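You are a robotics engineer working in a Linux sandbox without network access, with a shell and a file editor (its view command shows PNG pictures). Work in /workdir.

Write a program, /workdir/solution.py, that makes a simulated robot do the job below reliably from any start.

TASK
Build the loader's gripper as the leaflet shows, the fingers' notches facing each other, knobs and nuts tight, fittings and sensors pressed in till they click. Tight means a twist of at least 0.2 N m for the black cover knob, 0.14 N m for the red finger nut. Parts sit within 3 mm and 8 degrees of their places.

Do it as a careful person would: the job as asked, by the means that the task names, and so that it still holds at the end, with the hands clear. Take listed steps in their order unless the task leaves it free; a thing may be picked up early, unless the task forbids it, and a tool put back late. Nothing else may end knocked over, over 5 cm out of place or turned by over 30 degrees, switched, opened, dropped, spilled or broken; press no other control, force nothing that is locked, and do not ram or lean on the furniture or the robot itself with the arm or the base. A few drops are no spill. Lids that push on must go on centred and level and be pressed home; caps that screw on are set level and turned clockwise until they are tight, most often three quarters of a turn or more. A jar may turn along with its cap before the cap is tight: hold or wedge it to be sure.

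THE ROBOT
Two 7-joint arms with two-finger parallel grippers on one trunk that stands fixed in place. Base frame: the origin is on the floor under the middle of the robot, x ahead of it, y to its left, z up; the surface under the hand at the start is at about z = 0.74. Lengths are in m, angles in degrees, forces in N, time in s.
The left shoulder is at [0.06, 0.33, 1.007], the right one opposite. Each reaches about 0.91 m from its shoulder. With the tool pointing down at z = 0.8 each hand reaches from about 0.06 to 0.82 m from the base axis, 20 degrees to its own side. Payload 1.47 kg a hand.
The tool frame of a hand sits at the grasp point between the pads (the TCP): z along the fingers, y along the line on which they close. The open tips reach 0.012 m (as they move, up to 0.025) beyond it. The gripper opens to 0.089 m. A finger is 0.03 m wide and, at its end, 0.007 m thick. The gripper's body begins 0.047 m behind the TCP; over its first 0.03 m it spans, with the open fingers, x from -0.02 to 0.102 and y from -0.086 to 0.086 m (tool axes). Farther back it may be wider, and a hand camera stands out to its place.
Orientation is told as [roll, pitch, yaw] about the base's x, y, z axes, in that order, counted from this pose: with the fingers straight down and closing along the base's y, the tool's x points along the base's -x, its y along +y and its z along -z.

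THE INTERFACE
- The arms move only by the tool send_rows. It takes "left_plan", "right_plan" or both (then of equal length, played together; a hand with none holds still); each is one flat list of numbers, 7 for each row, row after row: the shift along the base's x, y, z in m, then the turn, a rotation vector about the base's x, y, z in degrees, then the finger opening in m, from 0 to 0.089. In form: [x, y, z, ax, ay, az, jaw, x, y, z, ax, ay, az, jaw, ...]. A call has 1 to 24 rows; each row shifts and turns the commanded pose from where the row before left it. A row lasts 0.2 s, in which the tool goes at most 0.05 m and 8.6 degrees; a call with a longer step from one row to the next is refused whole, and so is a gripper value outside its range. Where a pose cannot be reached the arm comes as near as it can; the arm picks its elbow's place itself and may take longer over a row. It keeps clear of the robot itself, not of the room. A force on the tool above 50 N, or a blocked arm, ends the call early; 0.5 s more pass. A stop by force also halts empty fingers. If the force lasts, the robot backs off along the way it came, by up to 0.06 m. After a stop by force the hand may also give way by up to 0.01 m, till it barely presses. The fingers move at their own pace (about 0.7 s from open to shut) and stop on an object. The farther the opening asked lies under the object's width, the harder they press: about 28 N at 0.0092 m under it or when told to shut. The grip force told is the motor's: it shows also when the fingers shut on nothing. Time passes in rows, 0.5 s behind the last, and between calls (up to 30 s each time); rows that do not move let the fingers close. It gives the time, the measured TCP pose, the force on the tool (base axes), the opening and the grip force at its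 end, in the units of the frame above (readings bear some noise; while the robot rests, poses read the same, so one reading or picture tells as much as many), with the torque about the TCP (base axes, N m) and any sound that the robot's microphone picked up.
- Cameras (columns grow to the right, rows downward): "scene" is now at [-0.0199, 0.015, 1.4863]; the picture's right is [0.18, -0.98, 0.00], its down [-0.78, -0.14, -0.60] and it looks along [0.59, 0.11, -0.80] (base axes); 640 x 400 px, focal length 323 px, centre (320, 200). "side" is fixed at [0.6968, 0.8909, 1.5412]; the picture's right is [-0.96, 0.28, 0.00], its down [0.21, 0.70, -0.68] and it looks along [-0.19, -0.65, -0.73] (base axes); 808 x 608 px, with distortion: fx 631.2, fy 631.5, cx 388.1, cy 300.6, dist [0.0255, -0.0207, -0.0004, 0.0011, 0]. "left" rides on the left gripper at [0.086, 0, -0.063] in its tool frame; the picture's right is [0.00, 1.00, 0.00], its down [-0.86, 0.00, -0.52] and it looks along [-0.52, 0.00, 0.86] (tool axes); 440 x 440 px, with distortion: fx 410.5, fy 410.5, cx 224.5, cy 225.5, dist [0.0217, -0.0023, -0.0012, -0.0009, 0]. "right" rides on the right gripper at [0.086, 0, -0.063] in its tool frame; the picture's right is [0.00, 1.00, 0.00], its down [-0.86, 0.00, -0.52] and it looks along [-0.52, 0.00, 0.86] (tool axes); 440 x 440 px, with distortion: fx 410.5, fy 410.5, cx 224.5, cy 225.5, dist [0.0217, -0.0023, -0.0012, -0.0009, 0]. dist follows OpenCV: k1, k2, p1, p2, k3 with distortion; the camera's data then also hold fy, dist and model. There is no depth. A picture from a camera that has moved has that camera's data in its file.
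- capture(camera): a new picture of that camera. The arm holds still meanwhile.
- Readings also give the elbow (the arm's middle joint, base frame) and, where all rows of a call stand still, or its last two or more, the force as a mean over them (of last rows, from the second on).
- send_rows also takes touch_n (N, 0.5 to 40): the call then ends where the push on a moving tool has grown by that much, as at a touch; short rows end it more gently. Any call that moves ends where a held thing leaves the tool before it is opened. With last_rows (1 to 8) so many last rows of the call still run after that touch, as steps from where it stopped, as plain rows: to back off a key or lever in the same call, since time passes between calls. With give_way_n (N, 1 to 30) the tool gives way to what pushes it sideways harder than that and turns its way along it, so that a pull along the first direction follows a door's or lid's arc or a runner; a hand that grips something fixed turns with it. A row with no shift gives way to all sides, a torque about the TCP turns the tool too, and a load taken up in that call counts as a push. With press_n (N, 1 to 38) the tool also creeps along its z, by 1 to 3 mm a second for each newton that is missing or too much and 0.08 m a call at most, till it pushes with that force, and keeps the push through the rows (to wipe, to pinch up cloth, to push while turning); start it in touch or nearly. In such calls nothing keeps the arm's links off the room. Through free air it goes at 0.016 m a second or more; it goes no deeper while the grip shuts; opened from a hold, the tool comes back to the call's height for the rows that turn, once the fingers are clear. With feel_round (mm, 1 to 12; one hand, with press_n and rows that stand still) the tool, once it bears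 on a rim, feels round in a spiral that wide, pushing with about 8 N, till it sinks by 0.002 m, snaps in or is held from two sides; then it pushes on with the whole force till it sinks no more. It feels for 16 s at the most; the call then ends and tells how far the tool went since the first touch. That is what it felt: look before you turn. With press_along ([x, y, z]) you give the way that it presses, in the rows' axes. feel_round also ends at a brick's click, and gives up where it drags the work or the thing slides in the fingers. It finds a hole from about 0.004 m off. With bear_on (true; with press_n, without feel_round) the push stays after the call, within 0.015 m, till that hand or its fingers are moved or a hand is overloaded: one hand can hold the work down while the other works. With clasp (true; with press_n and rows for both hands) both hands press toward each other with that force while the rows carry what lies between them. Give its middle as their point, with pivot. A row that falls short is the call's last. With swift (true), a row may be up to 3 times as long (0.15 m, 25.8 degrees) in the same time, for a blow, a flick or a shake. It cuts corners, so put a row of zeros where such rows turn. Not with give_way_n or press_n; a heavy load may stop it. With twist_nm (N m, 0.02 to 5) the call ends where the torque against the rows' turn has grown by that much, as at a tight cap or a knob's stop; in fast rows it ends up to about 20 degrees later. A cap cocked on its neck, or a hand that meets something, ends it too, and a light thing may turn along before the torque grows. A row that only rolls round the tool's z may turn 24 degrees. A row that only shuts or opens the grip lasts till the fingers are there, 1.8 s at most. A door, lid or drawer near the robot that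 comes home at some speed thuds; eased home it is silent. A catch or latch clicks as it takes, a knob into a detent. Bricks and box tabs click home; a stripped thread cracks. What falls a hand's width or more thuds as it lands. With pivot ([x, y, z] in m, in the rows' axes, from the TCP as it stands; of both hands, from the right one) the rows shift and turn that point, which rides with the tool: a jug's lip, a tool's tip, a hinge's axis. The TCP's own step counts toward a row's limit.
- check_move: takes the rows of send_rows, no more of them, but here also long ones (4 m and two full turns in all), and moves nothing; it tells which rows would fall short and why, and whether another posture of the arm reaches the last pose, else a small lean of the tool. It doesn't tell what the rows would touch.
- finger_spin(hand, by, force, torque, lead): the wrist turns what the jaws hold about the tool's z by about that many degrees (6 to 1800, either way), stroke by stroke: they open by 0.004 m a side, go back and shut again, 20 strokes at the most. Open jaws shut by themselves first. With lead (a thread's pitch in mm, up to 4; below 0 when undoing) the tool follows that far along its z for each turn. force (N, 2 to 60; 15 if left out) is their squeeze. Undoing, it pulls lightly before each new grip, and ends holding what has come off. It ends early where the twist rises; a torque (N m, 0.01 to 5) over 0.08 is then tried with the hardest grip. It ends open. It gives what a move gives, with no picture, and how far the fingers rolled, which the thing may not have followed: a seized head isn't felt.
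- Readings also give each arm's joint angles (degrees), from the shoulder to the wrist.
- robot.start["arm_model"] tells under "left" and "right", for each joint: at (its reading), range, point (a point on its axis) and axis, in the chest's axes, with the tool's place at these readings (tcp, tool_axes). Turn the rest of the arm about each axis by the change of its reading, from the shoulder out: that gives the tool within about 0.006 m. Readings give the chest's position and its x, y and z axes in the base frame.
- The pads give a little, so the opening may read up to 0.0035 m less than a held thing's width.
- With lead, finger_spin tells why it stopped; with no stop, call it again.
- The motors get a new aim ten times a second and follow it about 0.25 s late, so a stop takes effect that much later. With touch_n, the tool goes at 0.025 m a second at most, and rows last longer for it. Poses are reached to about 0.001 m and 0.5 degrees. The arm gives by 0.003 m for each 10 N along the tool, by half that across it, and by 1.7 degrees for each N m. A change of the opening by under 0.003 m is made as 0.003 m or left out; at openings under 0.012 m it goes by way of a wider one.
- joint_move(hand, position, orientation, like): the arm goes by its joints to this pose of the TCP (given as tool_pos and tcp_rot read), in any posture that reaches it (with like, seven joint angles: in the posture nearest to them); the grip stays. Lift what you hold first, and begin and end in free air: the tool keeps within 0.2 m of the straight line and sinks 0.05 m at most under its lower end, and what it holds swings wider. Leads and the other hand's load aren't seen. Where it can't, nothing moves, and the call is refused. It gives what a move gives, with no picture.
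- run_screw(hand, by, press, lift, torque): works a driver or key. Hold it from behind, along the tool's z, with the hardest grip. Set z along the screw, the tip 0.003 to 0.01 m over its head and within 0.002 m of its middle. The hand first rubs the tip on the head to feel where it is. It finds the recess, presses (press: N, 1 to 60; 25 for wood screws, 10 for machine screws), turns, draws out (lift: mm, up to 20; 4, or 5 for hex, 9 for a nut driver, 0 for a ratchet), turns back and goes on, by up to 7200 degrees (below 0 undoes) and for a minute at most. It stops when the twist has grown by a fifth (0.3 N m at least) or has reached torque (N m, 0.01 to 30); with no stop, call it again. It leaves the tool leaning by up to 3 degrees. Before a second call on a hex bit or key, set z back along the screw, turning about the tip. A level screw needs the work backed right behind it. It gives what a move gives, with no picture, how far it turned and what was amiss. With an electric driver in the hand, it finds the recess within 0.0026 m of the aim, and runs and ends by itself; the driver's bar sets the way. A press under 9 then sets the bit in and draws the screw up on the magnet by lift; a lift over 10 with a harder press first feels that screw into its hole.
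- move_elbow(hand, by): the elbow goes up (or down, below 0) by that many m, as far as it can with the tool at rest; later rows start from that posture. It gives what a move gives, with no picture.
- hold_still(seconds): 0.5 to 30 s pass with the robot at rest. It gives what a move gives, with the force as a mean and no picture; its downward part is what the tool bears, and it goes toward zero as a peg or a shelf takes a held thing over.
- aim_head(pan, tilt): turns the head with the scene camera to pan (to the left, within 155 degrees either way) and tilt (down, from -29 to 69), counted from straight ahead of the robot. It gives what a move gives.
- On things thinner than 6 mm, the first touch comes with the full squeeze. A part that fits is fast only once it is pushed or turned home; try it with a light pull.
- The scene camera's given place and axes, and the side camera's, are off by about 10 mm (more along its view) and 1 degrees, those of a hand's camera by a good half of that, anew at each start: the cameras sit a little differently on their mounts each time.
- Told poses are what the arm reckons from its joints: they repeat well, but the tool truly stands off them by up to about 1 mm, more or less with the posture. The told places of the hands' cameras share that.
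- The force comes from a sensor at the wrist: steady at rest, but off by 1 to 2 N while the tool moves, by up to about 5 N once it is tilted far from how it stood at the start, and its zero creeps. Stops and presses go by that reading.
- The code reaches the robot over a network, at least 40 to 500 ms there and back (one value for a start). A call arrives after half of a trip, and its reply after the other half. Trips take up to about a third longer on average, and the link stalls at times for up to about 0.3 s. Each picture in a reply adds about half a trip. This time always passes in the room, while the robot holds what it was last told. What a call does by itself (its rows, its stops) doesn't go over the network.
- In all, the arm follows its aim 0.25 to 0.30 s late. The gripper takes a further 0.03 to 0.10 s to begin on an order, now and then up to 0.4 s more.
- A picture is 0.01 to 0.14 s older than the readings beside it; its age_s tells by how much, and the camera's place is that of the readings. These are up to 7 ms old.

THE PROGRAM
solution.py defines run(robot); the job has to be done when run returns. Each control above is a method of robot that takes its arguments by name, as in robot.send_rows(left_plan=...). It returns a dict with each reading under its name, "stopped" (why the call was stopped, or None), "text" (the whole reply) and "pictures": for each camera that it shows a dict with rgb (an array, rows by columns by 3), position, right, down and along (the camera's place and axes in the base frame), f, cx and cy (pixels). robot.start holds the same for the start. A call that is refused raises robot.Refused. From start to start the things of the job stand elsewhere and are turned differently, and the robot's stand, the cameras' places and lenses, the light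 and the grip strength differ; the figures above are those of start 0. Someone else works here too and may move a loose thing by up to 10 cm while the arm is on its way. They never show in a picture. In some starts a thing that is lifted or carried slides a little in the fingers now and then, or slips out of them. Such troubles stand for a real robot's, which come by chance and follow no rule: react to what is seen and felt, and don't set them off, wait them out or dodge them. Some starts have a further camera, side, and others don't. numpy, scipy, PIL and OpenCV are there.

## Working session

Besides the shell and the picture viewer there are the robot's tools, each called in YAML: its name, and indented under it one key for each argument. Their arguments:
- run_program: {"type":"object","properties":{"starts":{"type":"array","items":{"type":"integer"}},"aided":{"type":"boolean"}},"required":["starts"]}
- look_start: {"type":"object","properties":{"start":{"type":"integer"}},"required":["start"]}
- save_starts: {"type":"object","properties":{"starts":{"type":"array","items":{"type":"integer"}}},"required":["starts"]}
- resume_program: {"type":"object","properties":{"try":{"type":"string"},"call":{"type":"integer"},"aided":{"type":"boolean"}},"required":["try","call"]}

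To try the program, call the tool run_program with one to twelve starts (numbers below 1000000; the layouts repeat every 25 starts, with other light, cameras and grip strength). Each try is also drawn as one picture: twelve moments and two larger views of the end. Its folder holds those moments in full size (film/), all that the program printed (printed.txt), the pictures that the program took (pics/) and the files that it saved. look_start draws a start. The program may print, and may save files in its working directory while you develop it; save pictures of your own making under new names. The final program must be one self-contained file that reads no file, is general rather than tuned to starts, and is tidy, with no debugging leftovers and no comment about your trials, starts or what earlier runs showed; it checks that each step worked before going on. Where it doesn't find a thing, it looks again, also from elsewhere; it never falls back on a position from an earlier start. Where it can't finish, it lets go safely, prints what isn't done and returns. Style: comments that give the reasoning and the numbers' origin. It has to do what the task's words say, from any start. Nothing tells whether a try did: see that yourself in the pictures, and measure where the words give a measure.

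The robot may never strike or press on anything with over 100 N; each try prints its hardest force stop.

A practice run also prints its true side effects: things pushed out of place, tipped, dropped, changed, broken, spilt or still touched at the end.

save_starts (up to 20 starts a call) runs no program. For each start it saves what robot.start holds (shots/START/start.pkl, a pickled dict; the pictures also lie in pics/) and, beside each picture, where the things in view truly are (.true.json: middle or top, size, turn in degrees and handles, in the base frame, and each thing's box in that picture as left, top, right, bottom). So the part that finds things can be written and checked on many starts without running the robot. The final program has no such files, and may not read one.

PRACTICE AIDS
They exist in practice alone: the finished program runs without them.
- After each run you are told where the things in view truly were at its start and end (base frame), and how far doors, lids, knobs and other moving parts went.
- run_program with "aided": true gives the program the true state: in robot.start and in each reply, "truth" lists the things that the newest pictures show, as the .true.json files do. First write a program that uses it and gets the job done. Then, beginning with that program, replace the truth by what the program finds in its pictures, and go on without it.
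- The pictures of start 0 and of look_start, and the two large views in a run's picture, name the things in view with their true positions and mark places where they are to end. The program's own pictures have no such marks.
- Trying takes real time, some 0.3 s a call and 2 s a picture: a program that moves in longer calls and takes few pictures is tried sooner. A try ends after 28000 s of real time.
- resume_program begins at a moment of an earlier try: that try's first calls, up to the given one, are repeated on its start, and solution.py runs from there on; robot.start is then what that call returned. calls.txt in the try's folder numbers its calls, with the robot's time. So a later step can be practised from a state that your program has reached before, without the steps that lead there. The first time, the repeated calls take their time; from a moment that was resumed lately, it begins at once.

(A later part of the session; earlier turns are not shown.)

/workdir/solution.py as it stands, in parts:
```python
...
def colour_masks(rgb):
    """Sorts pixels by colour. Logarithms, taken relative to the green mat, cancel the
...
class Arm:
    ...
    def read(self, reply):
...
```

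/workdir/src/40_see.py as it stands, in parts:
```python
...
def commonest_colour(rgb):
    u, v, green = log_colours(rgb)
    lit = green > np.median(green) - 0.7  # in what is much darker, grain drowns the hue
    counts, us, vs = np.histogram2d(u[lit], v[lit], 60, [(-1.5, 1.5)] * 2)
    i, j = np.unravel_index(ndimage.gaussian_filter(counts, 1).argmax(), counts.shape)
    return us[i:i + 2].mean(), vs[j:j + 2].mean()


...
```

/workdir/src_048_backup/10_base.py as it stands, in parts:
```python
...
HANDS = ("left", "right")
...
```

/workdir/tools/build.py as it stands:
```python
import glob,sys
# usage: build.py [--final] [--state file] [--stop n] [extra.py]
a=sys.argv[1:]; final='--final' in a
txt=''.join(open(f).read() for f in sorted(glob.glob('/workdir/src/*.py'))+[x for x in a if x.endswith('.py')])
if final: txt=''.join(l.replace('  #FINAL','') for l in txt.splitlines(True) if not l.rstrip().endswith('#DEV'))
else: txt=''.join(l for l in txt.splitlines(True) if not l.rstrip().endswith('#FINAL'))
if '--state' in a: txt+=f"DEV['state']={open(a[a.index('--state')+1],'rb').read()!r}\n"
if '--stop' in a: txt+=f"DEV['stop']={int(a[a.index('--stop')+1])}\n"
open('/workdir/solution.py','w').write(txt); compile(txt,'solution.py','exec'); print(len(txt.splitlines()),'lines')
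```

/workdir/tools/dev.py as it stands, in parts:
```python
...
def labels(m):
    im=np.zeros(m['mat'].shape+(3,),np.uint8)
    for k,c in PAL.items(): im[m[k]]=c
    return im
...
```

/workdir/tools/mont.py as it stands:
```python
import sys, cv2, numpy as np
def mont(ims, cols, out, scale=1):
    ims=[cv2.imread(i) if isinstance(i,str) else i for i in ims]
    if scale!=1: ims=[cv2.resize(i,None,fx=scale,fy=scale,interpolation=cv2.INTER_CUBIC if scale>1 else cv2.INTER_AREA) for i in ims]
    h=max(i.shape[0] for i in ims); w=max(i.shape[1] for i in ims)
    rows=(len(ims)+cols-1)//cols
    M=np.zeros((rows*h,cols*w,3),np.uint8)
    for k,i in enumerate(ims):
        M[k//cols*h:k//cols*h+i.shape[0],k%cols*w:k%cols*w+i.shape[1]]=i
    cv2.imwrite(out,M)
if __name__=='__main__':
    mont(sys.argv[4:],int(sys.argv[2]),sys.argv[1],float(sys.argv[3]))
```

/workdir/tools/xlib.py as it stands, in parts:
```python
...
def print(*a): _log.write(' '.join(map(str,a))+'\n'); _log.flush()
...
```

View /workdir/v/b.png

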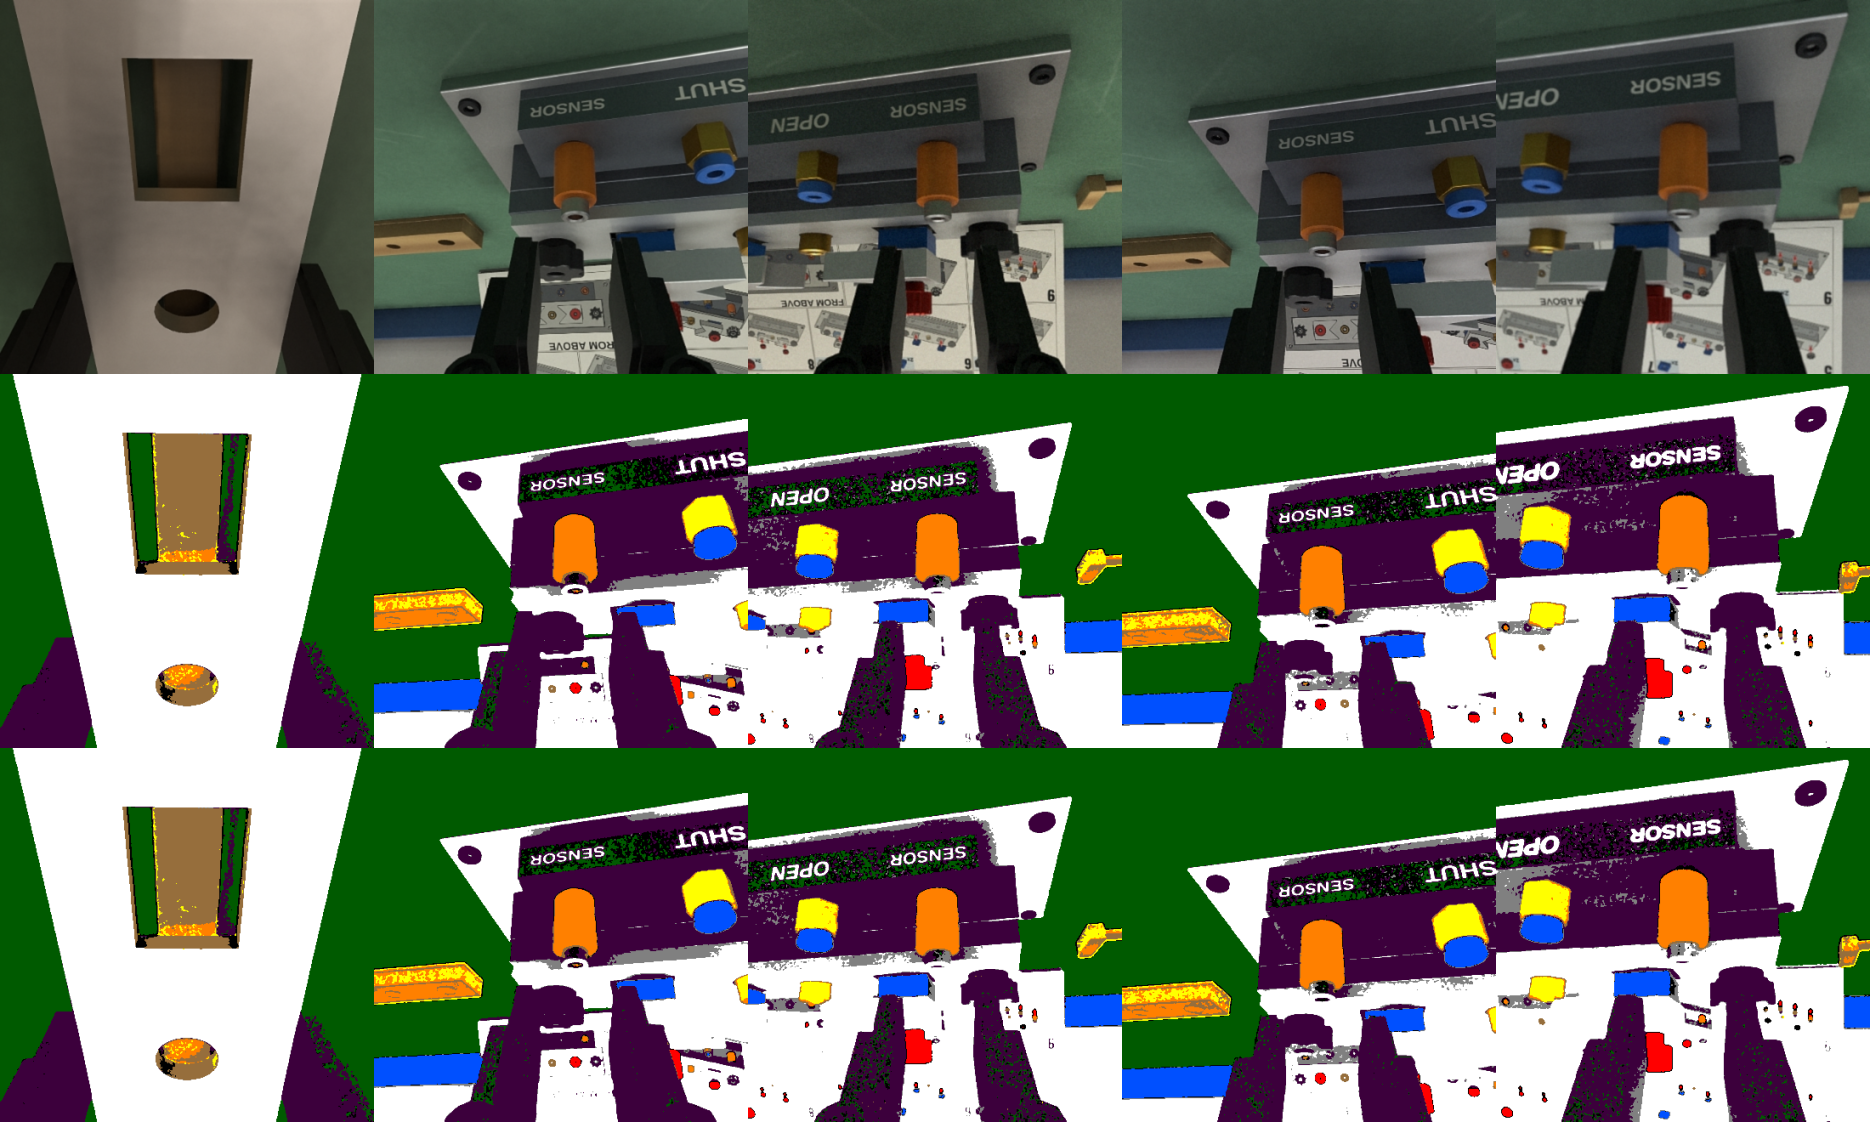

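```bash
cd /workdir && cat > /tmp/l.py <<'E'
exec(open('/workdir/tools/dev.py').read())
d='runs/051_start211/pics/'
def cast(im,g): return np.clip(im*np.array(g)[::-1],0,255).astype(np.uint8)
top=[];bot=[]
for h,n,g in (('right','026',(1,1,1)),('left','009',(1.3,1,.78)),('left','009',(1.2,.9,1.2)),('left','009',(.9,1.2,.9))):
    c=commonest_colour(cast(cv2.imread(f'{d}000_{h}.png'),g)[:,:,::-1].copy()); print(c)
    im=cast(cv2.imread(f'{d}{n}_{h}.png'),g)
    top.append(im); bot.append(labels(colour_masks(im[:,:,::-1].copy(),c)))
cv2.imwrite('v/a.png',np.vstack([np.hstack(top),np.hstack(bot)]))
E
python3 /tmp/l.py; python3 tools/build.py --final && awk 'length>120' solution.py; grep -c "DEV\|FINAL" solution.py; diff backup_final_d.py solution.py
```

```text
(np.float64(-0.475), np.float64(0.025000000000000022))
(np.float64(0.025000000000000022), np.float64(-0.3749999999999999))
(np.float64(0.07500000000000007), np.float64(0.1250000000000001))
(np.float64(-0.475), np.float64(-0.42499999999999993))
2603 lines
0
477,478c477,478
<     def __init__(self, picture, mount, tool, width):
<         self.told, self.tool, self.width = told_pose(picture), tool, width
---
>     def __init__(self, picture, mat_colour, mount, tool, width):
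>         self.told, self.mat_colour, self.tool, self.width = told_pose(picture), mat_colour, tool, width
502c502
<         return colour_masks(self.rgb)
---
>         return colour_masks(self.rgb, self.mat_colour)
690,693c690,692
< def colour_masks(rgb):
<     """Sorts pixels by colour. Logarithms, taken relative to the green mat, cancel the
<     brightness and colour cast of the camera. The limits lie halfway between the kit's colours:
<     by hue (degrees), depth (distance from grey) and shade (against the mat)."""
---
> def log_colours(rgb):
>     """Logarithms of red and of blue against green, and of green itself.
>     A camera's brightness and colour cast only shift them."""
695,696c694,709
<     u, v = red - green, blue - green
<     mat = (u + v < -0.2) & (np.abs(u - v) < 0.4) & (green > 3.6)
---
>     return red - green, blue - green, green
> 
> 
> def commonest_colour(rgb):
>     u, v, green = log_colours(rgb)
>     lit = green > np.median(green) - 0.7  # in what is much darker, grain drowns the hue
>     counts, us, vs = np.histogram2d(u[lit], v[lit], 60, [(-1.5, 1.5)] * 2)
>     i, j = np.unravel_index(ndimage.gaussian_filter(counts, 1).argmax(), counts.shape)
>     return us[i:i + 2].mean(), vs[j:j + 2].mean()
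> 
> 
> def colour_masks(rgb, mat_colour):
>     """Sorts pixels by colour, taken relative to the green mat. The limits lie halfway between
>     the kit's colours: by hue (degrees), depth (distance from grey) and shade (against the mat)."""
>     u, v, green = log_colours(rgb)
>     mat = np.hypot(u - mat_colour[0], v - mat_colour[1]) < 0.13
699c712
<     for _ in range(2):
---
>     for _ in range(2):  # shadows and the angle of view tinge it a little
703,706c716,721
<     u, v = u - u0 - 0.23, v - v0 - 0.17  # grey lies this far from the mat's green
<     depth, hue = np.hypot(u, v), np.degrees(np.arctan2(v, u))
<     # Glare clips the channels at 255: grey then loses the camera's cast, and orange turns as yellow as brass.
<     glare, bleached = rgb[..., 0] > 245, rgb.min(2) > 225
---
>     cast = np.array([u0 + 0.23, 0, v0 + 0.17])  # grey lies this far from the mat's green
>     u, v = u - cast[0], v - cast[2]
>     # Glare clips the channels at 255, the strongest first: grey then takes on a false hue,
>     # and orange turns as yellow as brass.
>     glare, bleached = rgb[..., 0] > 245, (rgb > 225 * np.exp(cast - cast.max())).all(2)
>     depth, hue = np.hypot(u, v) * ~bleached, np.degrees(np.arctan2(v, u))
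709c724
<     grey = (depth < 0.17) & ~mat | bleached
---
>     grey = (depth < 0.17) & ~mat
1416a1432,1433
>         # Each camera has a colour cast of its own. At the start it looks down at the mat, which fills most of it.
>         self.mat_colour = commonest_colour(robot.start["pictures"][hand]["rgb"])
1545c1562
<         return View(picture, self.mount, self.tool, self.width)
---
>         return View(picture, self.mat_colour, self.mount, self.tool, self.width)
```

View /workdir/v/a.png

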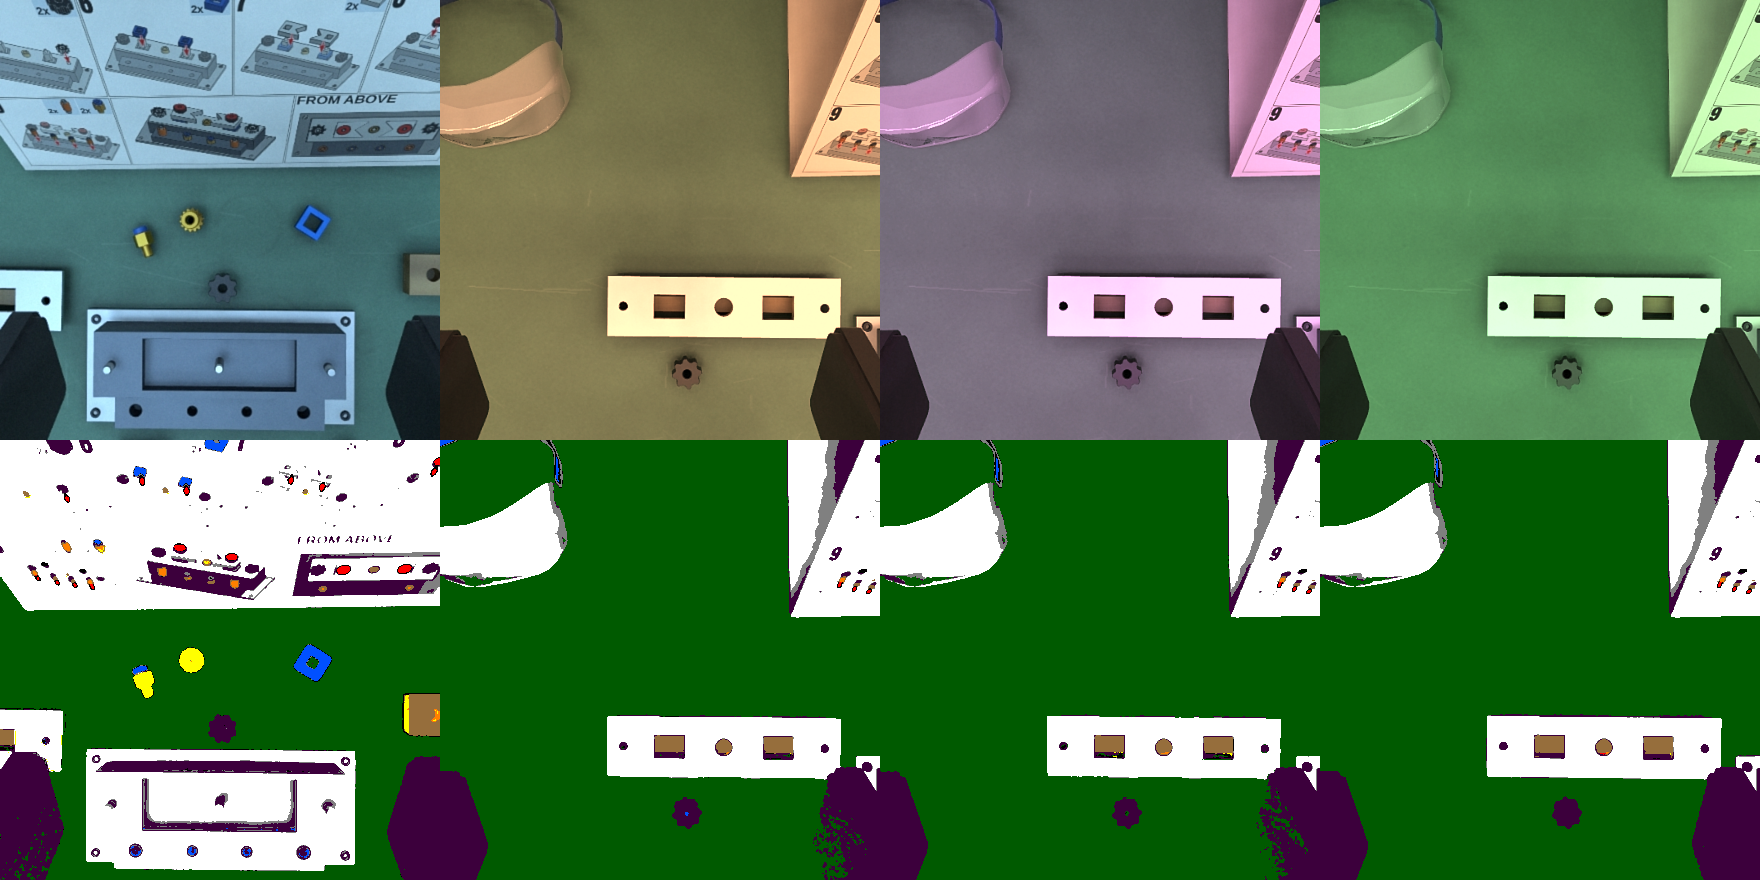

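```bash
cd /workdir && cp solution.py backup_final_e.py && rm -rf src_052_backup && cp -r src src_052_backup
```

```text
(no output)
```

run_program:
  starts: [211,221,222,223,224,225,226,227,228,229,230,231]

```text
start 211: the program ran to its end; ended at 1795 s after 893 calls; force stops 0; side effects: none; picture: runs/052_start211/film.png
truly, at the start (base frame, m): brass pinion middle [0.752, -0.02, 0.754], turned 68.0 degrees; slotted cover middle [0.673, 0.219, 0.757], turned -91.0 degrees; rack slide middle [0.432, -0.067, 0.767], turned 40.0 degrees; blue riser block middle [0.75, -0.141, 0.746], turned -32.0 degrees; notched finger middle [0.373, -0.217, 0.747], turned -66.0 degrees; rack slide middle [0.41, 0.315, 0.767], turned -141.0 degrees; blue riser block middle [0.512, -0.176, 0.746], turned 23.0 degrees; notched finger middle [0.504, 0.028, 0.747], turned -88.0 degrees; black cover knob middle [0.685, -0.052, 0.748], turned -72.0 degrees; red finger nut middle [0.642, -0.36, 0.748], turned -126.0 degrees; brass air fitting middle [0.73, 0.028, 0.748], turned 109.0 degrees; orange jaw sensor middle [0.575, -0.296, 0.748], turned -81.0 degrees; black cover knob middle [0.607, 0.255, 0.748], turned -88.0 degrees; red finger nut middle [0.451, -0.235, 0.748], turned 156.0 degrees; brass air fitting middle [0.45, -0.351, 0.748], turned -136.0 degrees; orange jaw sensor middle [0.639, -0.452, 0.748], turned -83.0 degrees
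truly, at the end (base frame, m): brass pinion middle [0.62, -0.05, 0.79], turned 56.0 degrees; slotted cover middle [0.62, -0.05, 0.791], turned -90.0 degrees; rack slide middle [0.62, -0.066, 0.803], turned -90.0 degrees; blue riser block middle [0.62, 0.004, 0.801], turned -90.0 degrees; notched finger middle [0.62, -0.008, 0.814], turned 90.0 degrees; rack slide middle [0.62, -0.033, 0.803], turned 89.0 degrees; blue riser block middle [0.62, -0.103, 0.801], turned 90.0 degrees; notched finger middle [0.619, -0.091, 0.814], turned -89.0 degrees; black cover knob middle [0.62, -0.148, 0.802], turned -39.0 degrees; red finger nut middle [0.62, -0.103, 0.83], turned -105.0 degrees; brass air fitting middle [0.57, -0.076, 0.774], turned 90.0 degrees; orange jaw sensor middle [0.57, -0.13, 0.78], turned -138.0 degrees; black cover knob middle [0.62, 0.048, 0.802], turned -142.0 degrees; red finger nut middle [0.62, 0.004, 0.83], turned 161.0 degrees; brass air fitting middle [0.57, -0.024, 0.774], turned 89.0 degrees; orange jaw sensor middle [0.57, 0.03, 0.78], turned 169.0 degrees
Trouble: the riser is no longer where it was seen
The gripper is built.

start 221: the program ran to its end; ended at 2630 s after 1513 calls; force stops 0; side effects: none; picture: runs/052_start221/film.png
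truly, at the start (base frame, m): brass pinion middle [0.708, 0.172, 0.754], turned 147.0 degrees; slotted cover middle [0.711, 0.368, 0.757], turned -82.0 degrees; rack slide middle [0.467, 0.172, 0.767], turned 125.0 degrees; blue riser block middle [0.753, 0.09, 0.746], turned 97.0 degrees; notched finger middle [0.54, -0.213, 0.747], turned 21.0 degrees; rack slide middle [0.475, 0.438, 0.767], turned 147.0 degrees; blue riser block middle [0.783, -0.22, 0.746], turned -55.0 degrees; notched finger middle [0.42, 0.016, 0.747], turned 32.0 degrees; black cover knob middle [0.509, 0.007, 0.748], turned -124.0 degrees; red finger nut middle [0.731, -0.327, 0.748], turned -138.0 degrees; orange jaw sensor middle [0.612, -0.092, 0.748], turned 88.0 degrees; black cover knob middle [0.47, 0.328, 0.748], turned 152.0 degrees; red finger nut middle [0.755, -0.15, 0.748], turned 66.0 degrees; brass air fitting middle [0.554, -0.099, 0.748], turned -30.0 degrees; orange jaw sensor middle [0.719, 0.129, 0.749], turned 38.0 degrees
truly, at the end (base frame, m): brass pinion middle [0.62, 0.1, 0.79], turned -168.0 degrees; slotted cover middle [0.62, 0.1, 0.791], turned -90.0 degrees; rack slide middle [0.62, 0.086, 0.803], turned -90.0 degrees; blue riser block middle [0.621, 0.152, 0.801], turned 90.0 degrees; notched finger middle [0.479, -0.216, 0.747], turned 26.0 degrees; rack slide middle [0.62, 0.116, 0.803], turned 90.0 degrees; blue riser block middle [0.62, 0.049, 0.801], turned 0.0 degrees; notched finger middle [0.621, 0.14, 0.814], turned 90.0 degrees; black cover knob middle [0.62, 0.002, 0.802], turned -126.0 degrees; red finger nut middle [0.731, -0.327, 0.748], turned -138.0 degrees; brass air fitting middle [0.623, -0.255, 0.748], turned 67.0 degrees; orange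 jaw sensor middle [0.612, -0.092, 0.748], turned 88.0 degrees; black cover knob middle [0.62, 0.198, 0.802], turned 79.0 degrees; red finger nut middle [0.755, -0.15, 0.748], turned 66.0 degrees; brass air fitting middle [0.554, -0.099, 0.748], turned -30.0 degrees; orange jaw sensor middle [0.719, 0.129, 0.749], turned 38.0 degrees
Trouble: no riser is to be seen lying on the mat
Trouble: no riser is to be seen lying on the mat
Trouble: no notched finger is to be seen lying on the mat
Trouble: the notched finger could not be laid the right way up
Trouble: the notched finger could not be laid the right way up
Trouble: the notched finger could not be laid the right way up
Trouble: the notched finger could not be laid the right way up
Trouble: the notched finger could not be laid the right way up
Trouble: the notched finger could not be laid the right way up
Trouble: the notched finger could not be laid the right way up
Not done: right notched finger, left nut, right nut, left fitting, right fitting, left sensor, right sensor.

start 222: the program ran to its end; ended at 1664 s after 944 calls; force stops 0; side effects: none; picture: runs/052_start222/film.png
truly, at the start (base frame, m): brass pinion middle [0.443, 0.075, 0.754], turned -89.0 degrees; slotted cover middle [0.717, 0.291, 0.757], turned -79.0 degrees; rack slide middle [0.439, 0.133, 0.767], turned 7.0 degrees; blue riser block middle [0.528, -0.174, 0.746], turned -95.0 degrees; notched finger middle [0.449, -0.211, 0.747], turned -100.0 degrees; rack slide middle [0.573, 0.302, 0.767], turned -7.0 degrees; blue riser block middle [0.748, 0.093, 0.746], turned 76.0 degrees; notched finger middle [0.868, -0.248, 0.747], turned 66.0 degrees; black cover knob middle [0.426, 0.222, 0.748], turned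 67.0 degrees; red finger nut middle [0.579, -0.271, 0.748], turned 129.0 degrees; brass air fitting middle [0.772, -0.209, 0.748], turned 106.0 degrees; orange jaw sensor middle [0.486, 0.013, 0.748], turned -172.0 degrees; black cover knob middle [0.51, -0.049, 0.748], turned 11.0 degrees; red finger nut middle [0.445, -0.082, 0.748], turned 76.0 degrees; brass air fitting middle [0.506, -0.252, 0.748], turned -149.0 degrees; orange jaw sensor middle [0.574, -0.22, 0.748], turned 3.0 degrees
truly, at the end (base frame, m): brass pinion middle [0.62, 0.0, 0.79], turned -102.0 degrees; slotted cover middle [0.62, 0.0, 0.791], turned -90.0 degrees; rack slide middle [0.62, -0.015, 0.803], turned -91.0 degrees; blue riser block middle [0.62, -0.052, 0.801], turned 0.0 degrees; notched finger middle [0.621, 0.041, 0.814], turned 90.0 degrees; rack slide middle [0.62, 0.016, 0.803], turned 89.0 degrees; blue riser block middle [0.621, 0.053, 0.801], turned -1.0 degrees; notched finger middle [0.62, -0.04, 0.814], turned -90.0 degrees; black cover knob middle [0.62, 0.098, 0.802], turned -10.0 degrees; red finger nut middle [0.62, -0.052, 0.83], turned 161.0 degrees; brass air fitting middle [0.57, -0.026, 0.774], turned 89.0 degrees; orange jaw sensor middle [0.57, -0.08, 0.78], turned -136.0 degrees; black cover knob middle [0.62, -0.098, 0.802], turned -126.0 degrees; red finger nut middle [0.62, 0.053, 0.83], turned 71.0 degrees; brass air fitting middle [0.57, 0.026, 0.774], turned 90.0 degrees; orange jaw sensor middle [0.57, 0.08, 0.78], turned 171.0 degrees
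The gripper is built.

start 223: the program ran to its end; ended at 1347 s after 888 calls; force stops 0; side effects: none; picture: runs/052_start223/film.png
truly, at the start (base frame, m): brass pinion middle [0.352, 0.16, 0.754], turned 65.0 degrees; slotted cover middle [0.669, 0.507, 0.757], turned -92.0 degrees; rack slide middle [0.456, 0.431, 0.767], turned -1.0 degrees; blue riser block middle [0.777, -0.269, 0.746], turned 110.0 degrees; notched finger middle [0.441, 0.114, 0.747], turned -49.0 degrees; rack slide middle [0.47, 0.532, 0.767], turned 173.0 degrees; blue riser block middle [0.635, -0.098, 0.746], turned -104.0 degrees; notched finger middle [0.45, -0.229, 0.747], turned 171.0 degrees; black cover knob middle [0.489, 0.307, 0.748], turned -115.0 degrees; red finger nut middle [0.449, 0.037, 0.748], turned 151.0 degrees; brass air fitting middle [0.507, 0.126, 0.748], turned 126.0 degrees; orange jaw sensor middle [0.582, -0.145, 0.748], turned -23.0 degrees; black cover knob middle [0.644, 0.333, 0.748], turned 3.0 degrees; red finger nut middle [0.295, -0.111, 0.748], turned 105.0 degrees; brass air fitting middle [0.588, -0.059, 0.748], turned -6.0 degrees; orange jaw sensor middle [0.86, -0.137, 0.748], turned 34.0 degrees
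truly, at the end (base frame, m): brass pinion middle [0.619, 0.15, 0.79], turned 82.0 degrees; slotted cover middle [0.62, 0.15, 0.791], turned 90.0 degrees; rack slide middle [0.62, 0.134, 0.803], turned -90.0 degrees; blue riser block middle [0.62, 0.098, 0.801], turned 180.0 degrees; notched finger middle [0.62, 0.191, 0.814], turned 90.0 degrees; rack slide middle [0.62, 0.166, 0.803], turned 90.0 degrees; blue riser block middle [0.62, 0.203, 0.801], turned 180.0 degrees; notched finger middle [0.62, 0.11, 0.814], turned -90.0 degrees; black cover knob middle [0.62, 0.052, 0.802], turned 162.0 degrees; red finger nut middle [0.62, 0.203, 0.83], turned 161.0 degrees; brass air fitting middle [0.57, 0.124, 0.774], turned 90.0 degrees; orange jaw sensor middle [0.57, 0.07, 0.78], turned -170.0 degrees; black cover knob middle [0.62, 0.248, 0.802], turned -38.0 degrees; red finger nut middle [0.62, 0.097, 0.83], turned 155.0 degrees; brass air fitting middle [0.57, 0.176, 0.774], turned 75.0 degrees; orange jaw sensor middle [0.57, 0.23, 0.78], turned -161.0 degrees
Trouble: the riser slipped out of the fingers
Trouble: the fitting is no longer where it was seen
The gripper is built.

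start 224: the program ran to its end; ended at 1612 s after 981 calls; force stops 0; side effects: none; picture: runs/052_start224/film.png
truly, at the start (base frame, m): brass pinion middle [0.463, 0.125, 0.754], turned -27.0 degrees; slotted cover middle [0.69, 0.373, 0.757], turned -74.0 degrees; rack slide middle [0.661, 0.17, 0.767], turned -41.0 degrees; blue riser block middle [0.893, -0.332, 0.746], turned -138.0 degrees; notched finger middle [0.567, -0.231, 0.747], turned -160.0 degrees; rack slide middle [0.436, 0.224, 0.767], turned 135.0 degrees; blue riser block middle [0.789, -0.323, 0.746], turned -9.0 degrees; notched finger middle [0.426, 0.018, 0.747], turned 24.0 degrees; black cover knob middle [0.557, 0.32, 0.748], turned -71.0 degrees; red finger nut middle [0.428, -0.048, 0.748], turned 161.0 degrees; brass air fitting middle [0.616, -0.364, 0.748], turned 62.0 degrees; orange jaw sensor middle [0.492, -0.134, 0.748], turned 121.0 degrees; black cover knob middle [0.378, 0.335, 0.748], turned 154.0 degrees; red finger nut middle [0.701, -0.422, 0.748], turned 112.0 degrees; brass air fitting middle [0.527, -0.024, 0.748], turned -44.0 degrees; orange jaw sensor middle [0.564, -0.097, 0.751], turned -66.0 degrees
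truly, at the end (base frame, m): brass pinion middle [0.62, 0.05, 0.79], turned -28.0 degrees; slotted cover middle [0.62, 0.05, 0.791], turned -90.0 degrees; rack slide middle [0.62, 0.034, 0.803], turned -91.0 degrees; notched finger middle [0.619, 0.009, 0.814], turned -91.0 degrees; rack slide middle [0.62, 0.067, 0.803], turned 89.0 degrees; blue riser block middle [0.62, 0.103, 0.801], turned 89.0 degrees; notched finger middle [0.62, 0.091, 0.814], turned 90.0 degrees; black cover knob middle [0.62, -0.048, 0.802], turned -145.0 degrees; red finger nut middle [0.62, 0.104, 0.83], turned -170.0 degrees; brass air fitting middle [0.57, 0.024, 0.774], turned 90.0 degrees; orange jaw sensor middle [0.57, 0.13, 0.78], turned 170.0 degrees; black cover knob middle [0.62, 0.148, 0.802], turned 79.0 degrees; red finger nut middle [0.62, -0.003, 0.83], turned 164.0 degrees; brass air fitting middle [0.57, 0.076, 0.774], turned 90.0 degrees; orange jaw sensor middle [0.57, -0.03, 0.78], turned -125.0 degrees
Trouble: the right sensor does not go in
The gripper is built.

start 225: the program ran to its end; ended at 1605 s after 1023 calls; force stops 0; side effects: none; picture: runs/052_start225/film.png
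truly, at the start (base frame, m): brass pinion middle [0.397, 0.164, 0.754], turned -151.0 degrees; slotted cover middle [0.666, 0.477, 0.757], turned -81.0 degrees; rack slide middle [0.422, 0.56, 0.767], turned 14.0 degrees; blue riser block middle [0.708, 0.131, 0.746], turned 164.0 degrees; notched finger middle [0.432, 0.309, 0.747], turned 8.0 degrees; rack slide middle [0.554, 0.594, 0.767], turned -180.0 degrees; blue riser block middle [0.842, -0.212, 0.746], turned -115.0 degrees; notched finger middle [0.551, -0.307, 0.747], turned -112.0 degrees; black cover knob middle [0.413, 0.458, 0.748], turned -86.0 degrees; red finger nut middle [0.365, -0.057, 0.748], turned 44.0 degrees; brass air fitting middle [0.695, 0.313, 0.748], turned 27.0 degrees; orange jaw sensor middle [0.467, 0.173, 0.748], turned 57.0 degrees; black cover knob middle [0.383, 0.226, 0.748], turned -36.0 degrees; red finger nut middle [0.547, -0.16, 0.748], turned 23.0 degrees; brass air fitting middle [0.757, 0.082, 0.748], turned -164.0 degrees; orange jaw sensor middle [0.591, -0.047, 0.748], turned -92.0 degrees
truly, at the end (base frame, m): brass pinion middle [0.62, 0.15, 0.79], turned -135.0 degrees; slotted cover middle [0.62, 0.15, 0.791], turned 90.0 degrees; rack slide middle [0.62, 0.134, 0.803], turned -91.0 degrees; blue riser block middle [0.62, 0.203, 0.801], turned -179.0 degrees; notched finger middle [0.621, 0.191, 0.814], turned 91.0 degrees; rack slide middle [0.62, 0.166, 0.803], turned 89.0 degrees; blue riser block middle [0.62, 0.097, 0.801], turned -90.0 degrees; notched finger middle [0.62, 0.109, 0.814], turned -90.0 degrees; black cover knob middle [0.62, 0.248, 0.802], turned 172.0 degrees; red finger nut middle [0.62, 0.203, 0.83], turned 76.0 degrees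; brass air fitting middle [0.57, 0.176, 0.774], turned 102.0 degrees; orange jaw sensor middle [0.57, 0.07, 0.78], turned 169.0 degrees; black cover knob middle [0.62, 0.052, 0.802], turned -100.0 degrees; red finger nut middle [0.62, 0.097, 0.83], turned 25.0 degrees; brass air fitting middle [0.57, 0.124, 0.774], turned 29.0 degrees; orange jaw sensor middle [0.57, 0.23, 0.78], turned -88.0 degrees
Trouble: the fitting slipped out of the fingers
The gripper is built.

start 226: the program ran to its end; ended at 1884 s after 1138 calls; force stops 0; side effects: none; picture: runs/052_start226/film.png
truly, at the start (base frame, m): brass pinion middle [0.691, -0.054, 0.754], turned 49.0 degrees; slotted cover middle [0.705, 0.227, 0.757], turned -81.0 degrees; rack slide middle [0.435, 0.022, 0.767], turned 13.0 degrees; blue riser block middle [0.776, -0.085, 0.746], turned 70.0 degrees; notched finger middle [0.767, -0.144, 0.747], turned 21.0 degrees; rack slide middle [0.532, 0.254, 0.767], turned -54.0 degrees; blue riser block middle [0.498, -0.064, 0.746], turned 48.0 degrees; notched finger middle [0.564, -0.327, 0.747], turned -159.0 degrees; black cover knob middle [0.391, 0.14, 0.748], turned -133.0 degrees; red finger nut middle [0.442, -0.119, 0.748], turned 84.0 degrees; brass air fitting middle [0.541, -0.244, 0.748], turned -142.0 degrees; orange jaw sensor middle [0.447, -0.292, 0.748], turned 55.0 degrees; black cover knob middle [0.692, 0.07, 0.748], turned 96.0 degrees; red finger nut middle [0.699, -0.118, 0.748], turned 154.0 degrees; brass air fitting middle [0.638, -0.306, 0.748], turned 31.0 degrees; orange jaw sensor middle [0.494, -0.12, 0.748], turned 162.0 degrees
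truly, at the end (base frame, m): brass pinion middle [0.62, -0.05, 0.79], turned 130.0 degrees; slotted cover middle [0.62, -0.05, 0.791], turned -90.0 degrees; rack slide middle [0.62, -0.066, 0.803], turned -90.0 degrees; blue riser block middle [0.62, -0.103, 0.801], turned -1.0 degrees; notched finger middle [0.621, -0.009, 0.814], turned 90.0 degrees; rack slide middle [0.62, -0.034, 0.803], turned 89.0 degrees; blue riser block middle [0.62, 0.003, 0.801], turned 0.0 degrees; notched finger middle [0.62, -0.091, 0.814], turned -92.0 degrees; black cover knob middle [0.62, 0.048, 0.802], turned -171.0 degrees; red finger nut middle [0.62, -0.103, 0.83], turned 76.0 degrees; brass air fitting middle [0.57, -0.024, 0.774], turned 90.0 degrees; orange jaw sensor middle [0.57, 0.03, 0.78], turned 170.0 degrees; black cover knob middle [0.62, -0.148, 0.802], turned 51.0 degrees; red finger nut middle [0.62, 0.003, 0.83], turned 168.0 degrees; brass air fitting middle [0.57, -0.076, 0.774], turned 90.0 degrees; orange jaw sensor middle [0.57, -0.13, 0.78], turned 114.0 degrees
Trouble: the pinion slipped out of the fingers
Trouble: the notched finger slipped out of the fingers
Trouble: the notched finger slipped out of the fingers
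The gripper is built.

start 227: the program ran to its end; ended at 1434 s after 920 calls; force stops 0; side effects: none; picture: runs/052_start227/film.png
truly, at the start (base frame, m): brass pinion middle [0.744, -0.091, 0.754], turned -17.0 degrees; slotted cover middle [0.681, 0.398, 0.757], turned -95.0 degrees; rack slide middle [0.556, 0.344, 0.767], turned -32.0 degrees; blue riser block middle [0.492, 0.019, 0.746], turned -76.0 degrees; notched finger middle [0.596, -0.309, 0.747], turned -138.0 degrees; rack slide middle [0.731, 0.146, 0.767], turned -85.0 degrees; blue riser block middle [0.448, -0.158, 0.746], turned 146.0 degrees; notched finger middle [0.4, 0.052, 0.747], turned -116.0 degrees; black cover knob middle [0.454, 0.432, 0.748], turned 1.0 degrees; red finger nut middle [0.765, -0.148, 0.748], turned -65.0 degrees; brass air fitting middle [0.4, -0.263, 0.748], turned -71.0 degrees; orange jaw sensor middle [0.513, -0.158, 0.748], turned -171.0 degrees; black cover knob middle [0.462, 0.486, 0.748], turned -122.0 degrees; red finger nut middle [0.685, -0.041, 0.748], turned 180.0 degrees; brass air fitting middle [0.829, -0.364, 0.748], turned -2.0 degrees; orange jaw sensor middle [0.503, -0.276, 0.748], turned 112.0 degrees
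truly, at the end (base frame, m): brass pinion middle [0.62, 0.05, 0.79], turned -4.0 degrees; slotted cover middle [0.62, 0.05, 0.791], turned 90.0 degrees; rack slide middle [0.62, 0.066, 0.803], turned 90.0 degrees; blue riser block middle [0.62, 0.103, 0.801], turned -90.0 degrees; notched finger middle [0.62, 0.009, 0.814], turned -90.0 degrees; rack slide middle [0.62, 0.034, 0.803], turned -90.0 degrees; blue riser block middle [0.62, -0.003, 0.801], turned 90.0 degrees; notched finger middle [0.62, 0.091, 0.814], turned 90.0 degrees; black cover knob middle [0.62, -0.048, 0.802], turned -97.0 degrees; red finger nut middle [0.62, -0.003, 0.83], turned -72.0 degrees; brass air fitting middle [0.57, 0.076, 0.774], turned 90.0 degrees; orange jaw sensor middle [0.57, 0.13, 0.78], turned 167.0 degrees; black cover knob middle [0.62, 0.148, 0.802], turned 125.0 degrees; red finger nut middle [0.62, 0.103, 0.83], turned -112.0 degrees; brass air fitting middle [0.57, 0.024, 0.774], turned 91.0 degrees; orange jaw sensor middle [0.57, -0.03, 0.78], turned 171.0 degrees
Trouble: the rack is no longer where it was seen
Trouble: the left arm fell short
The gripper is built.

start 228: the program ran to its end; ended at 1559 s after 955 calls; force stops 0; side effects: none; picture: runs/052_start228/film.png
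truly, at the start (base frame, m): brass pinion middle [0.492, -0.02, 0.754], turned 11.0 degrees; slotted cover middle [0.74, 0.264, 0.757], turned -94.0 degrees; rack slide middle [0.401, -0.031, 0.767], turned -10.0 degrees; blue riser block middle [0.757, 0.029, 0.746], turned -42.0 degrees; notched finger middle [0.528, -0.458, 0.747], turned 134.0 degrees; rack slide middle [0.457, 0.239, 0.767], turned -6.0 degrees; blue riser block middle [0.413, -0.2, 0.746], turned 6.0 degrees; notched finger middle [0.622, -0.44, 0.747], turned 143.0 degrees; black cover knob middle [0.834, 0.248, 0.748], turned -24.0 degrees; red finger nut middle [0.414, -0.328, 0.748], turned -130.0 degrees; brass air fitting middle [0.906, -0.322, 0.748], turned -132.0 degrees; orange jaw sensor middle [0.868, -0.437, 0.748], turned 12.0 degrees; black cover knob middle [0.544, 0.17, 0.748], turned 17.0 degrees; red finger nut middle [0.424, -0.135, 0.748], turned 16.0 degrees; brass air fitting middle [0.664, -0.248, 0.748], turned -125.0 degrees; orange jaw sensor middle [0.572, -0.309, 0.748], turned -95.0 degrees
truly, at the end (base frame, m): brass pinion middle [0.67, -0.05, 0.79], turned 12.0 degrees; slotted cover middle [0.671, -0.05, 0.791], turned -90.0 degrees; rack slide middle [0.67, -0.066, 0.803], turned -90.0 degrees; blue riser block middle [0.671, 0.004, 0.801], turned -90.0 degrees; notched finger middle [0.67, -0.091, 0.814], turned -90.0 degrees; rack slide middle [0.67, -0.033, 0.803], turned 89.0 degrees; blue riser block middle [0.67, -0.103, 0.801], turned 89.0 degrees; notched finger middle [0.67, -0.008, 0.814], turned 90.0 degrees; black cover knob middle [0.67, -0.148, 0.802], turned -83.0 degrees; red finger nut middle [0.67, -0.103, 0.83], turned -108.0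 degrees; brass air fitting middle [0.62, -0.076, 0.774], turned 92.0 degrees; orange jaw sensor middle [0.62, -0.13, 0.78], turned 171.0 degrees; black cover knob middle [0.67, 0.048, 0.802], turned -53.0 degrees; red finger nut middle [0.67, 0.004, 0.83], turned 25.0 degrees; brass air fitting middle [0.62, -0.024, 0.774], turned 129.0 degrees; orange jaw sensor middle [0.62, 0.03, 0.78], turned 156.0 degrees
Trouble: the knob is no longer where it was seen
Trouble: the knob slipped out of the fingers
Trouble: the fingers missed the fitting
Trouble: it does not show how the sensor lies in the fingers
The gripper is built.

start 229: the program ran to its end; ended at 1677 s after 1024 calls; force stops 0; side effects: none; picture: runs/052_start229/film.png
truly, at the start (base frame, m): brass pinion middle [0.828, -0.074, 0.754], turned 10.0 degrees; slotted cover middle [0.769, 0.291, 0.757], turned -70.0 degrees; rack slide middle [0.475, 0.125, 0.767], turned -4.0 degrees; blue riser block middle [0.695, -0.374, 0.746], turned -53.0 degrees; notched finger middle [0.582, 0.182, 0.747], turned -19.0 degrees; rack slide middle [0.626, 0.336, 0.767], turned -31.0 degrees; blue riser block middle [0.61, -0.338, 0.746], turned 23.0 degrees; notched finger middle [0.501, -0.005, 0.747], turned -25.0 degrees; black cover knob middle [0.459, 0.214, 0.748], turned -54.0 degrees; red finger nut middle [0.627, -0.257, 0.748], turned 91.0 degrees; brass air fitting middle [0.85, -0.288, 0.748], turned -56.0 degrees; orange jaw sensor middle [0.902, -0.367, 0.748], turned 47.0 degrees; black cover knob middle [0.539, 0.306, 0.748], turned -81.0 degrees; red finger nut middle [0.826, -0.457, 0.748], turned 77.0 degrees; brass air fitting middle [0.608, -0.192, 0.748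], turned 117.0 degrees; orange jaw sensor middle [0.691, -0.17, 0.748], turned -146.0 degrees
truly, at the end (base frame, m): brass pinion middle [0.67, 0.0, 0.79], turned 28.0 degrees; slotted cover middle [0.67, 0.0, 0.791], turned -90.0 degrees; rack slide middle [0.67, -0.015, 0.803], turned -90.0 degrees; notched finger middle [0.67, 0.041, 0.814], turned 90.0 degrees; rack slide middle [0.67, 0.016, 0.803], turned 89.0 degrees; blue riser block middle [0.67, 0.053, 0.801], turned 90.0 degrees; notched finger middle [0.67, -0.04, 0.814], turned -89.0 degrees; black cover knob middle [0.67, -0.098, 0.802], turned -81.0 degrees; red finger nut middle [0.67, 0.053, 0.83], turned 113.0 degrees; brass air fitting middle [0.62, -0.026, 0.774], turned 90.0 degrees; orange jaw sensor middle [0.62, -0.08, 0.78], turned -156.0 degrees; black cover knob middle [0.67, 0.098, 0.802], turned -142.0 degrees; red finger nut middle [0.67, -0.052, 0.83], turned 140.0 degrees; brass air fitting middle [0.62, 0.026, 0.774], turned 90.0 degrees; orange jaw sensor middle [0.62, 0.08, 0.78], turned 137.0 degrees
Trouble: the fingers missed the knob
The gripper is built.

start 230: the program ran to its end; ended at 1682 s after 888 calls; force stops 0; side effects: none; picture: runs/052_start230/film.png
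truly, at the start (base frame, m): brass pinion middle [0.517, -0.069, 0.754], turned -94.0 degrees; slotted cover middle [0.717, 0.233, 0.757], turned -88.0 degrees; rack slide middle [0.391, -0.025, 0.767], turned 19.0 degrees; blue riser block middle [0.49, -0.115, 0.746], turned 122.0 degrees; notched finger middle [0.411, -0.146, 0.747], turned -65.0 degrees; rack slide middle [0.847, 0.218, 0.767], turned -95.0 degrees; blue riser block middle [0.624, -0.239, 0.746], turned -88.0 degrees; notched finger middle [0.429, -0.253, 0.747], turned 119.0 degrees; black cover knob middle [0.62, 0.31, 0.748], turned 129.0 degrees; red finger nut middle [0.71, -0.154, 0.748], turned -58.0 degrees; brass air fitting middle [0.41, -0.418, 0.748], turned -80.0 degrees; orange jaw sensor middle [0.733, -0.459, 0.748], turned -27.0 degrees; black cover knob middle [0.73, 0.043, 0.748], turned -11.0 degrees; red finger nut middle [0.492, -0.235, 0.748], turned 49.0 degrees; brass air fitting middle [0.741, -0.025, 0.748], turned -66.0 degrees; orange jaw sensor middle [0.583, -0.322, 0.748], turned 28.0 degrees
truly, at the end (base frame, m): brass pinion middle [0.62, -0.05, 0.79], turned -93.0 degrees; slotted cover middle [0.62, -0.05, 0.791], turned -90.0 degrees; rack slide middle [0.62, -0.034, 0.803], turned 89.0 degrees; blue riser block middle [0.621, 0.003, 0.801], turned 180.0 degrees; notched finger middle [0.621, -0.009, 0.814], turned 90.0 degrees; rack slide middle [0.62, -0.067, 0.803], turned -91.0 degrees; blue riser block middle [0.62, -0.103, 0.801], turned -91.0 degrees; notched finger middle [0.62, -0.091, 0.814], turned -91.0 degrees; black cover knob middle [0.62, 0.048, 0.802], turned 83.0 degrees; red finger nut middle [0.62, 0.003, 0.83], turned -47.0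 degrees; brass air fitting middle [0.57, -0.076, 0.774], turned 90.0 degrees; orange jaw sensor middle [0.57, -0.13, 0.78], turned 169.0 degrees; black cover knob middle [0.62, -0.148, 0.802], turned -40.0 degrees; red finger nut middle [0.62, -0.104, 0.83], turned 40.0 degrees; brass air fitting middle [0.57, -0.024, 0.774], turned 90.0 degrees; orange jaw sensor middle [0.57, 0.03, 0.78], turned 170.0 degrees
Trouble: the notched finger slipped out of the fingers
The gripper is built.

start 231: the program ran to its end; ended at 1452 s after 956 calls; force stops 0; side effects: none; picture: runs/052_start231/film.png
truly, at the start (base frame, m): brass pinion middle [0.735, 0.012, 0.754], turned -10.0 degrees; slotted cover middle [0.712, 0.391, 0.757], turned -95.0 degrees; rack slide middle [0.449, 0.171, 0.767], turned 12.0 degrees; blue riser block middle [0.714, 0.155, 0.746], turned -70.0 degrees; notched finger middle [0.555, -0.166, 0.747], turned 154.0 degrees; rack slide middle [0.542, 0.347, 0.767], turned -84.0 degrees; blue riser block middle [0.615, -0.293, 0.746], turned -73.0 degrees; notched finger middle [0.723, -0.378, 0.747], turned -125.0 degrees; black cover knob middle [0.491, 0.505, 0.748], turned 136.0 degrees; red finger nut middle [0.541, -0.262, 0.748], turned 60.0 degrees; brass air fitting middle [0.827, -0.111, 0.748], turned -145.0 degrees; orange jaw sensor middle [0.502, 0.014, 0.748], turned -162.0 degrees; black cover knob middle [0.434, 0.357, 0.748], turned 117.0 degrees; red finger nut middle [0.42, -0.026, 0.748], turned 128.0 degrees; brass air fitting middle [0.398, -0.31, 0.748], turned 6.0 degrees; orange jaw sensor middle [0.562, -0.322, 0.748], turned -82.0 degrees
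truly, at the end (base frame, m): brass pinion middle [0.62, 0.05, 0.79], turned -10.0 degrees; slotted cover middle [0.62, 0.05, 0.791], turned 90.0 degrees; rack slide middle [0.62, 0.035, 0.803], turned -91.0 degrees; blue riser block middle [0.621, 0.103, 0.801], turned 180.0 degrees; notched finger middle [0.621, 0.091, 0.814], turned 90.0 degrees; rack slide middle [0.62, 0.066, 0.803], turned 90.0 degrees; blue riser block middle [0.62, -0.002, 0.801], turned 0.0 degrees; notched finger middle [0.619, 0.01, 0.814], turned -90.0 degrees; black cover knob middle [0.62, 0.148, 0.802], turned 36.0 degrees; red finger nut middle [0.62, -0.002, 0.83], turned 80.0 degrees; brass air fitting middle [0.57, 0.024, 0.774], turned 89.0 degrees; orange jaw sensor middle [0.57, 0.13, 0.78], turned -157.0 degrees; black cover knob middle [0.62, -0.048, 0.802], turned 35.0 degrees; red finger nut middle [0.62, 0.103, 0.83], turned 166.0 degrees; brass air fitting middle [0.57, 0.076, 0.774], turned 90.0 degrees; orange jaw sensor middle [0.57, -0.03, 0.78], turned 171.0 degrees
Trouble: the rack is no longer where it was seen
Trouble: the fitting slipped out of the fingers
The gripper is built.
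```

```bash
cd /workdir && ls runs/052_start221/pics | wc -l && cat > /tmp/l.py <<'E'
exec(open('/workdir/tools/dev.py').read())
d='runs/052_start221/pics/'
fs=sorted(glob.glob(d+'*_right.png'),key=lambda p:int(os.path.basename(p).split('_')[0]))
print([os.path.basename(p)[:-10] for p in fs])
top=[];bot=[]
c={h:commonest_colour(cv2.imread(f'{d}000_{h}.png')[:,:,::-1].copy()) for h in HANDS}; print(c)
for h,p in [('left',d+'000_left.png'),('right',fs[0]),('right',fs[5]),('right',fs[6])]:
    im=cv2.imread(p)
    top.append(im); bot.append(labels(colour_masks(im[:,:,::-1].copy(),c[h])))
cv2.imwrite('v/a.png',np.vstack([np.hstack(top),np.hstack(bot)]))
E
python3 /tmp/l.py
```

```text
614
['000', '019', '023', '025', '027', '030', '032', '035', '037', '040', '281', '286', '291', '294', '348', '412', '416', '418', '420', '424', '427', '438', '440', '449', '455', '458', '463', '465', '469', '478', '500', '505', '507', '509', '513', '516', '523', '529', '535', '560', '565', '567', '570', '574', '577', '602', '606', '612', '615', '621', '670', '684', '687', '710', '714', '716', '718', '722', '724']
{'left': (np.float64(-0.22499999999999998), np.float64(-0.17499999999999993)), 'right': (np.float64(0.025000000000000022), np.float64(-0.02499999999999991))}
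```

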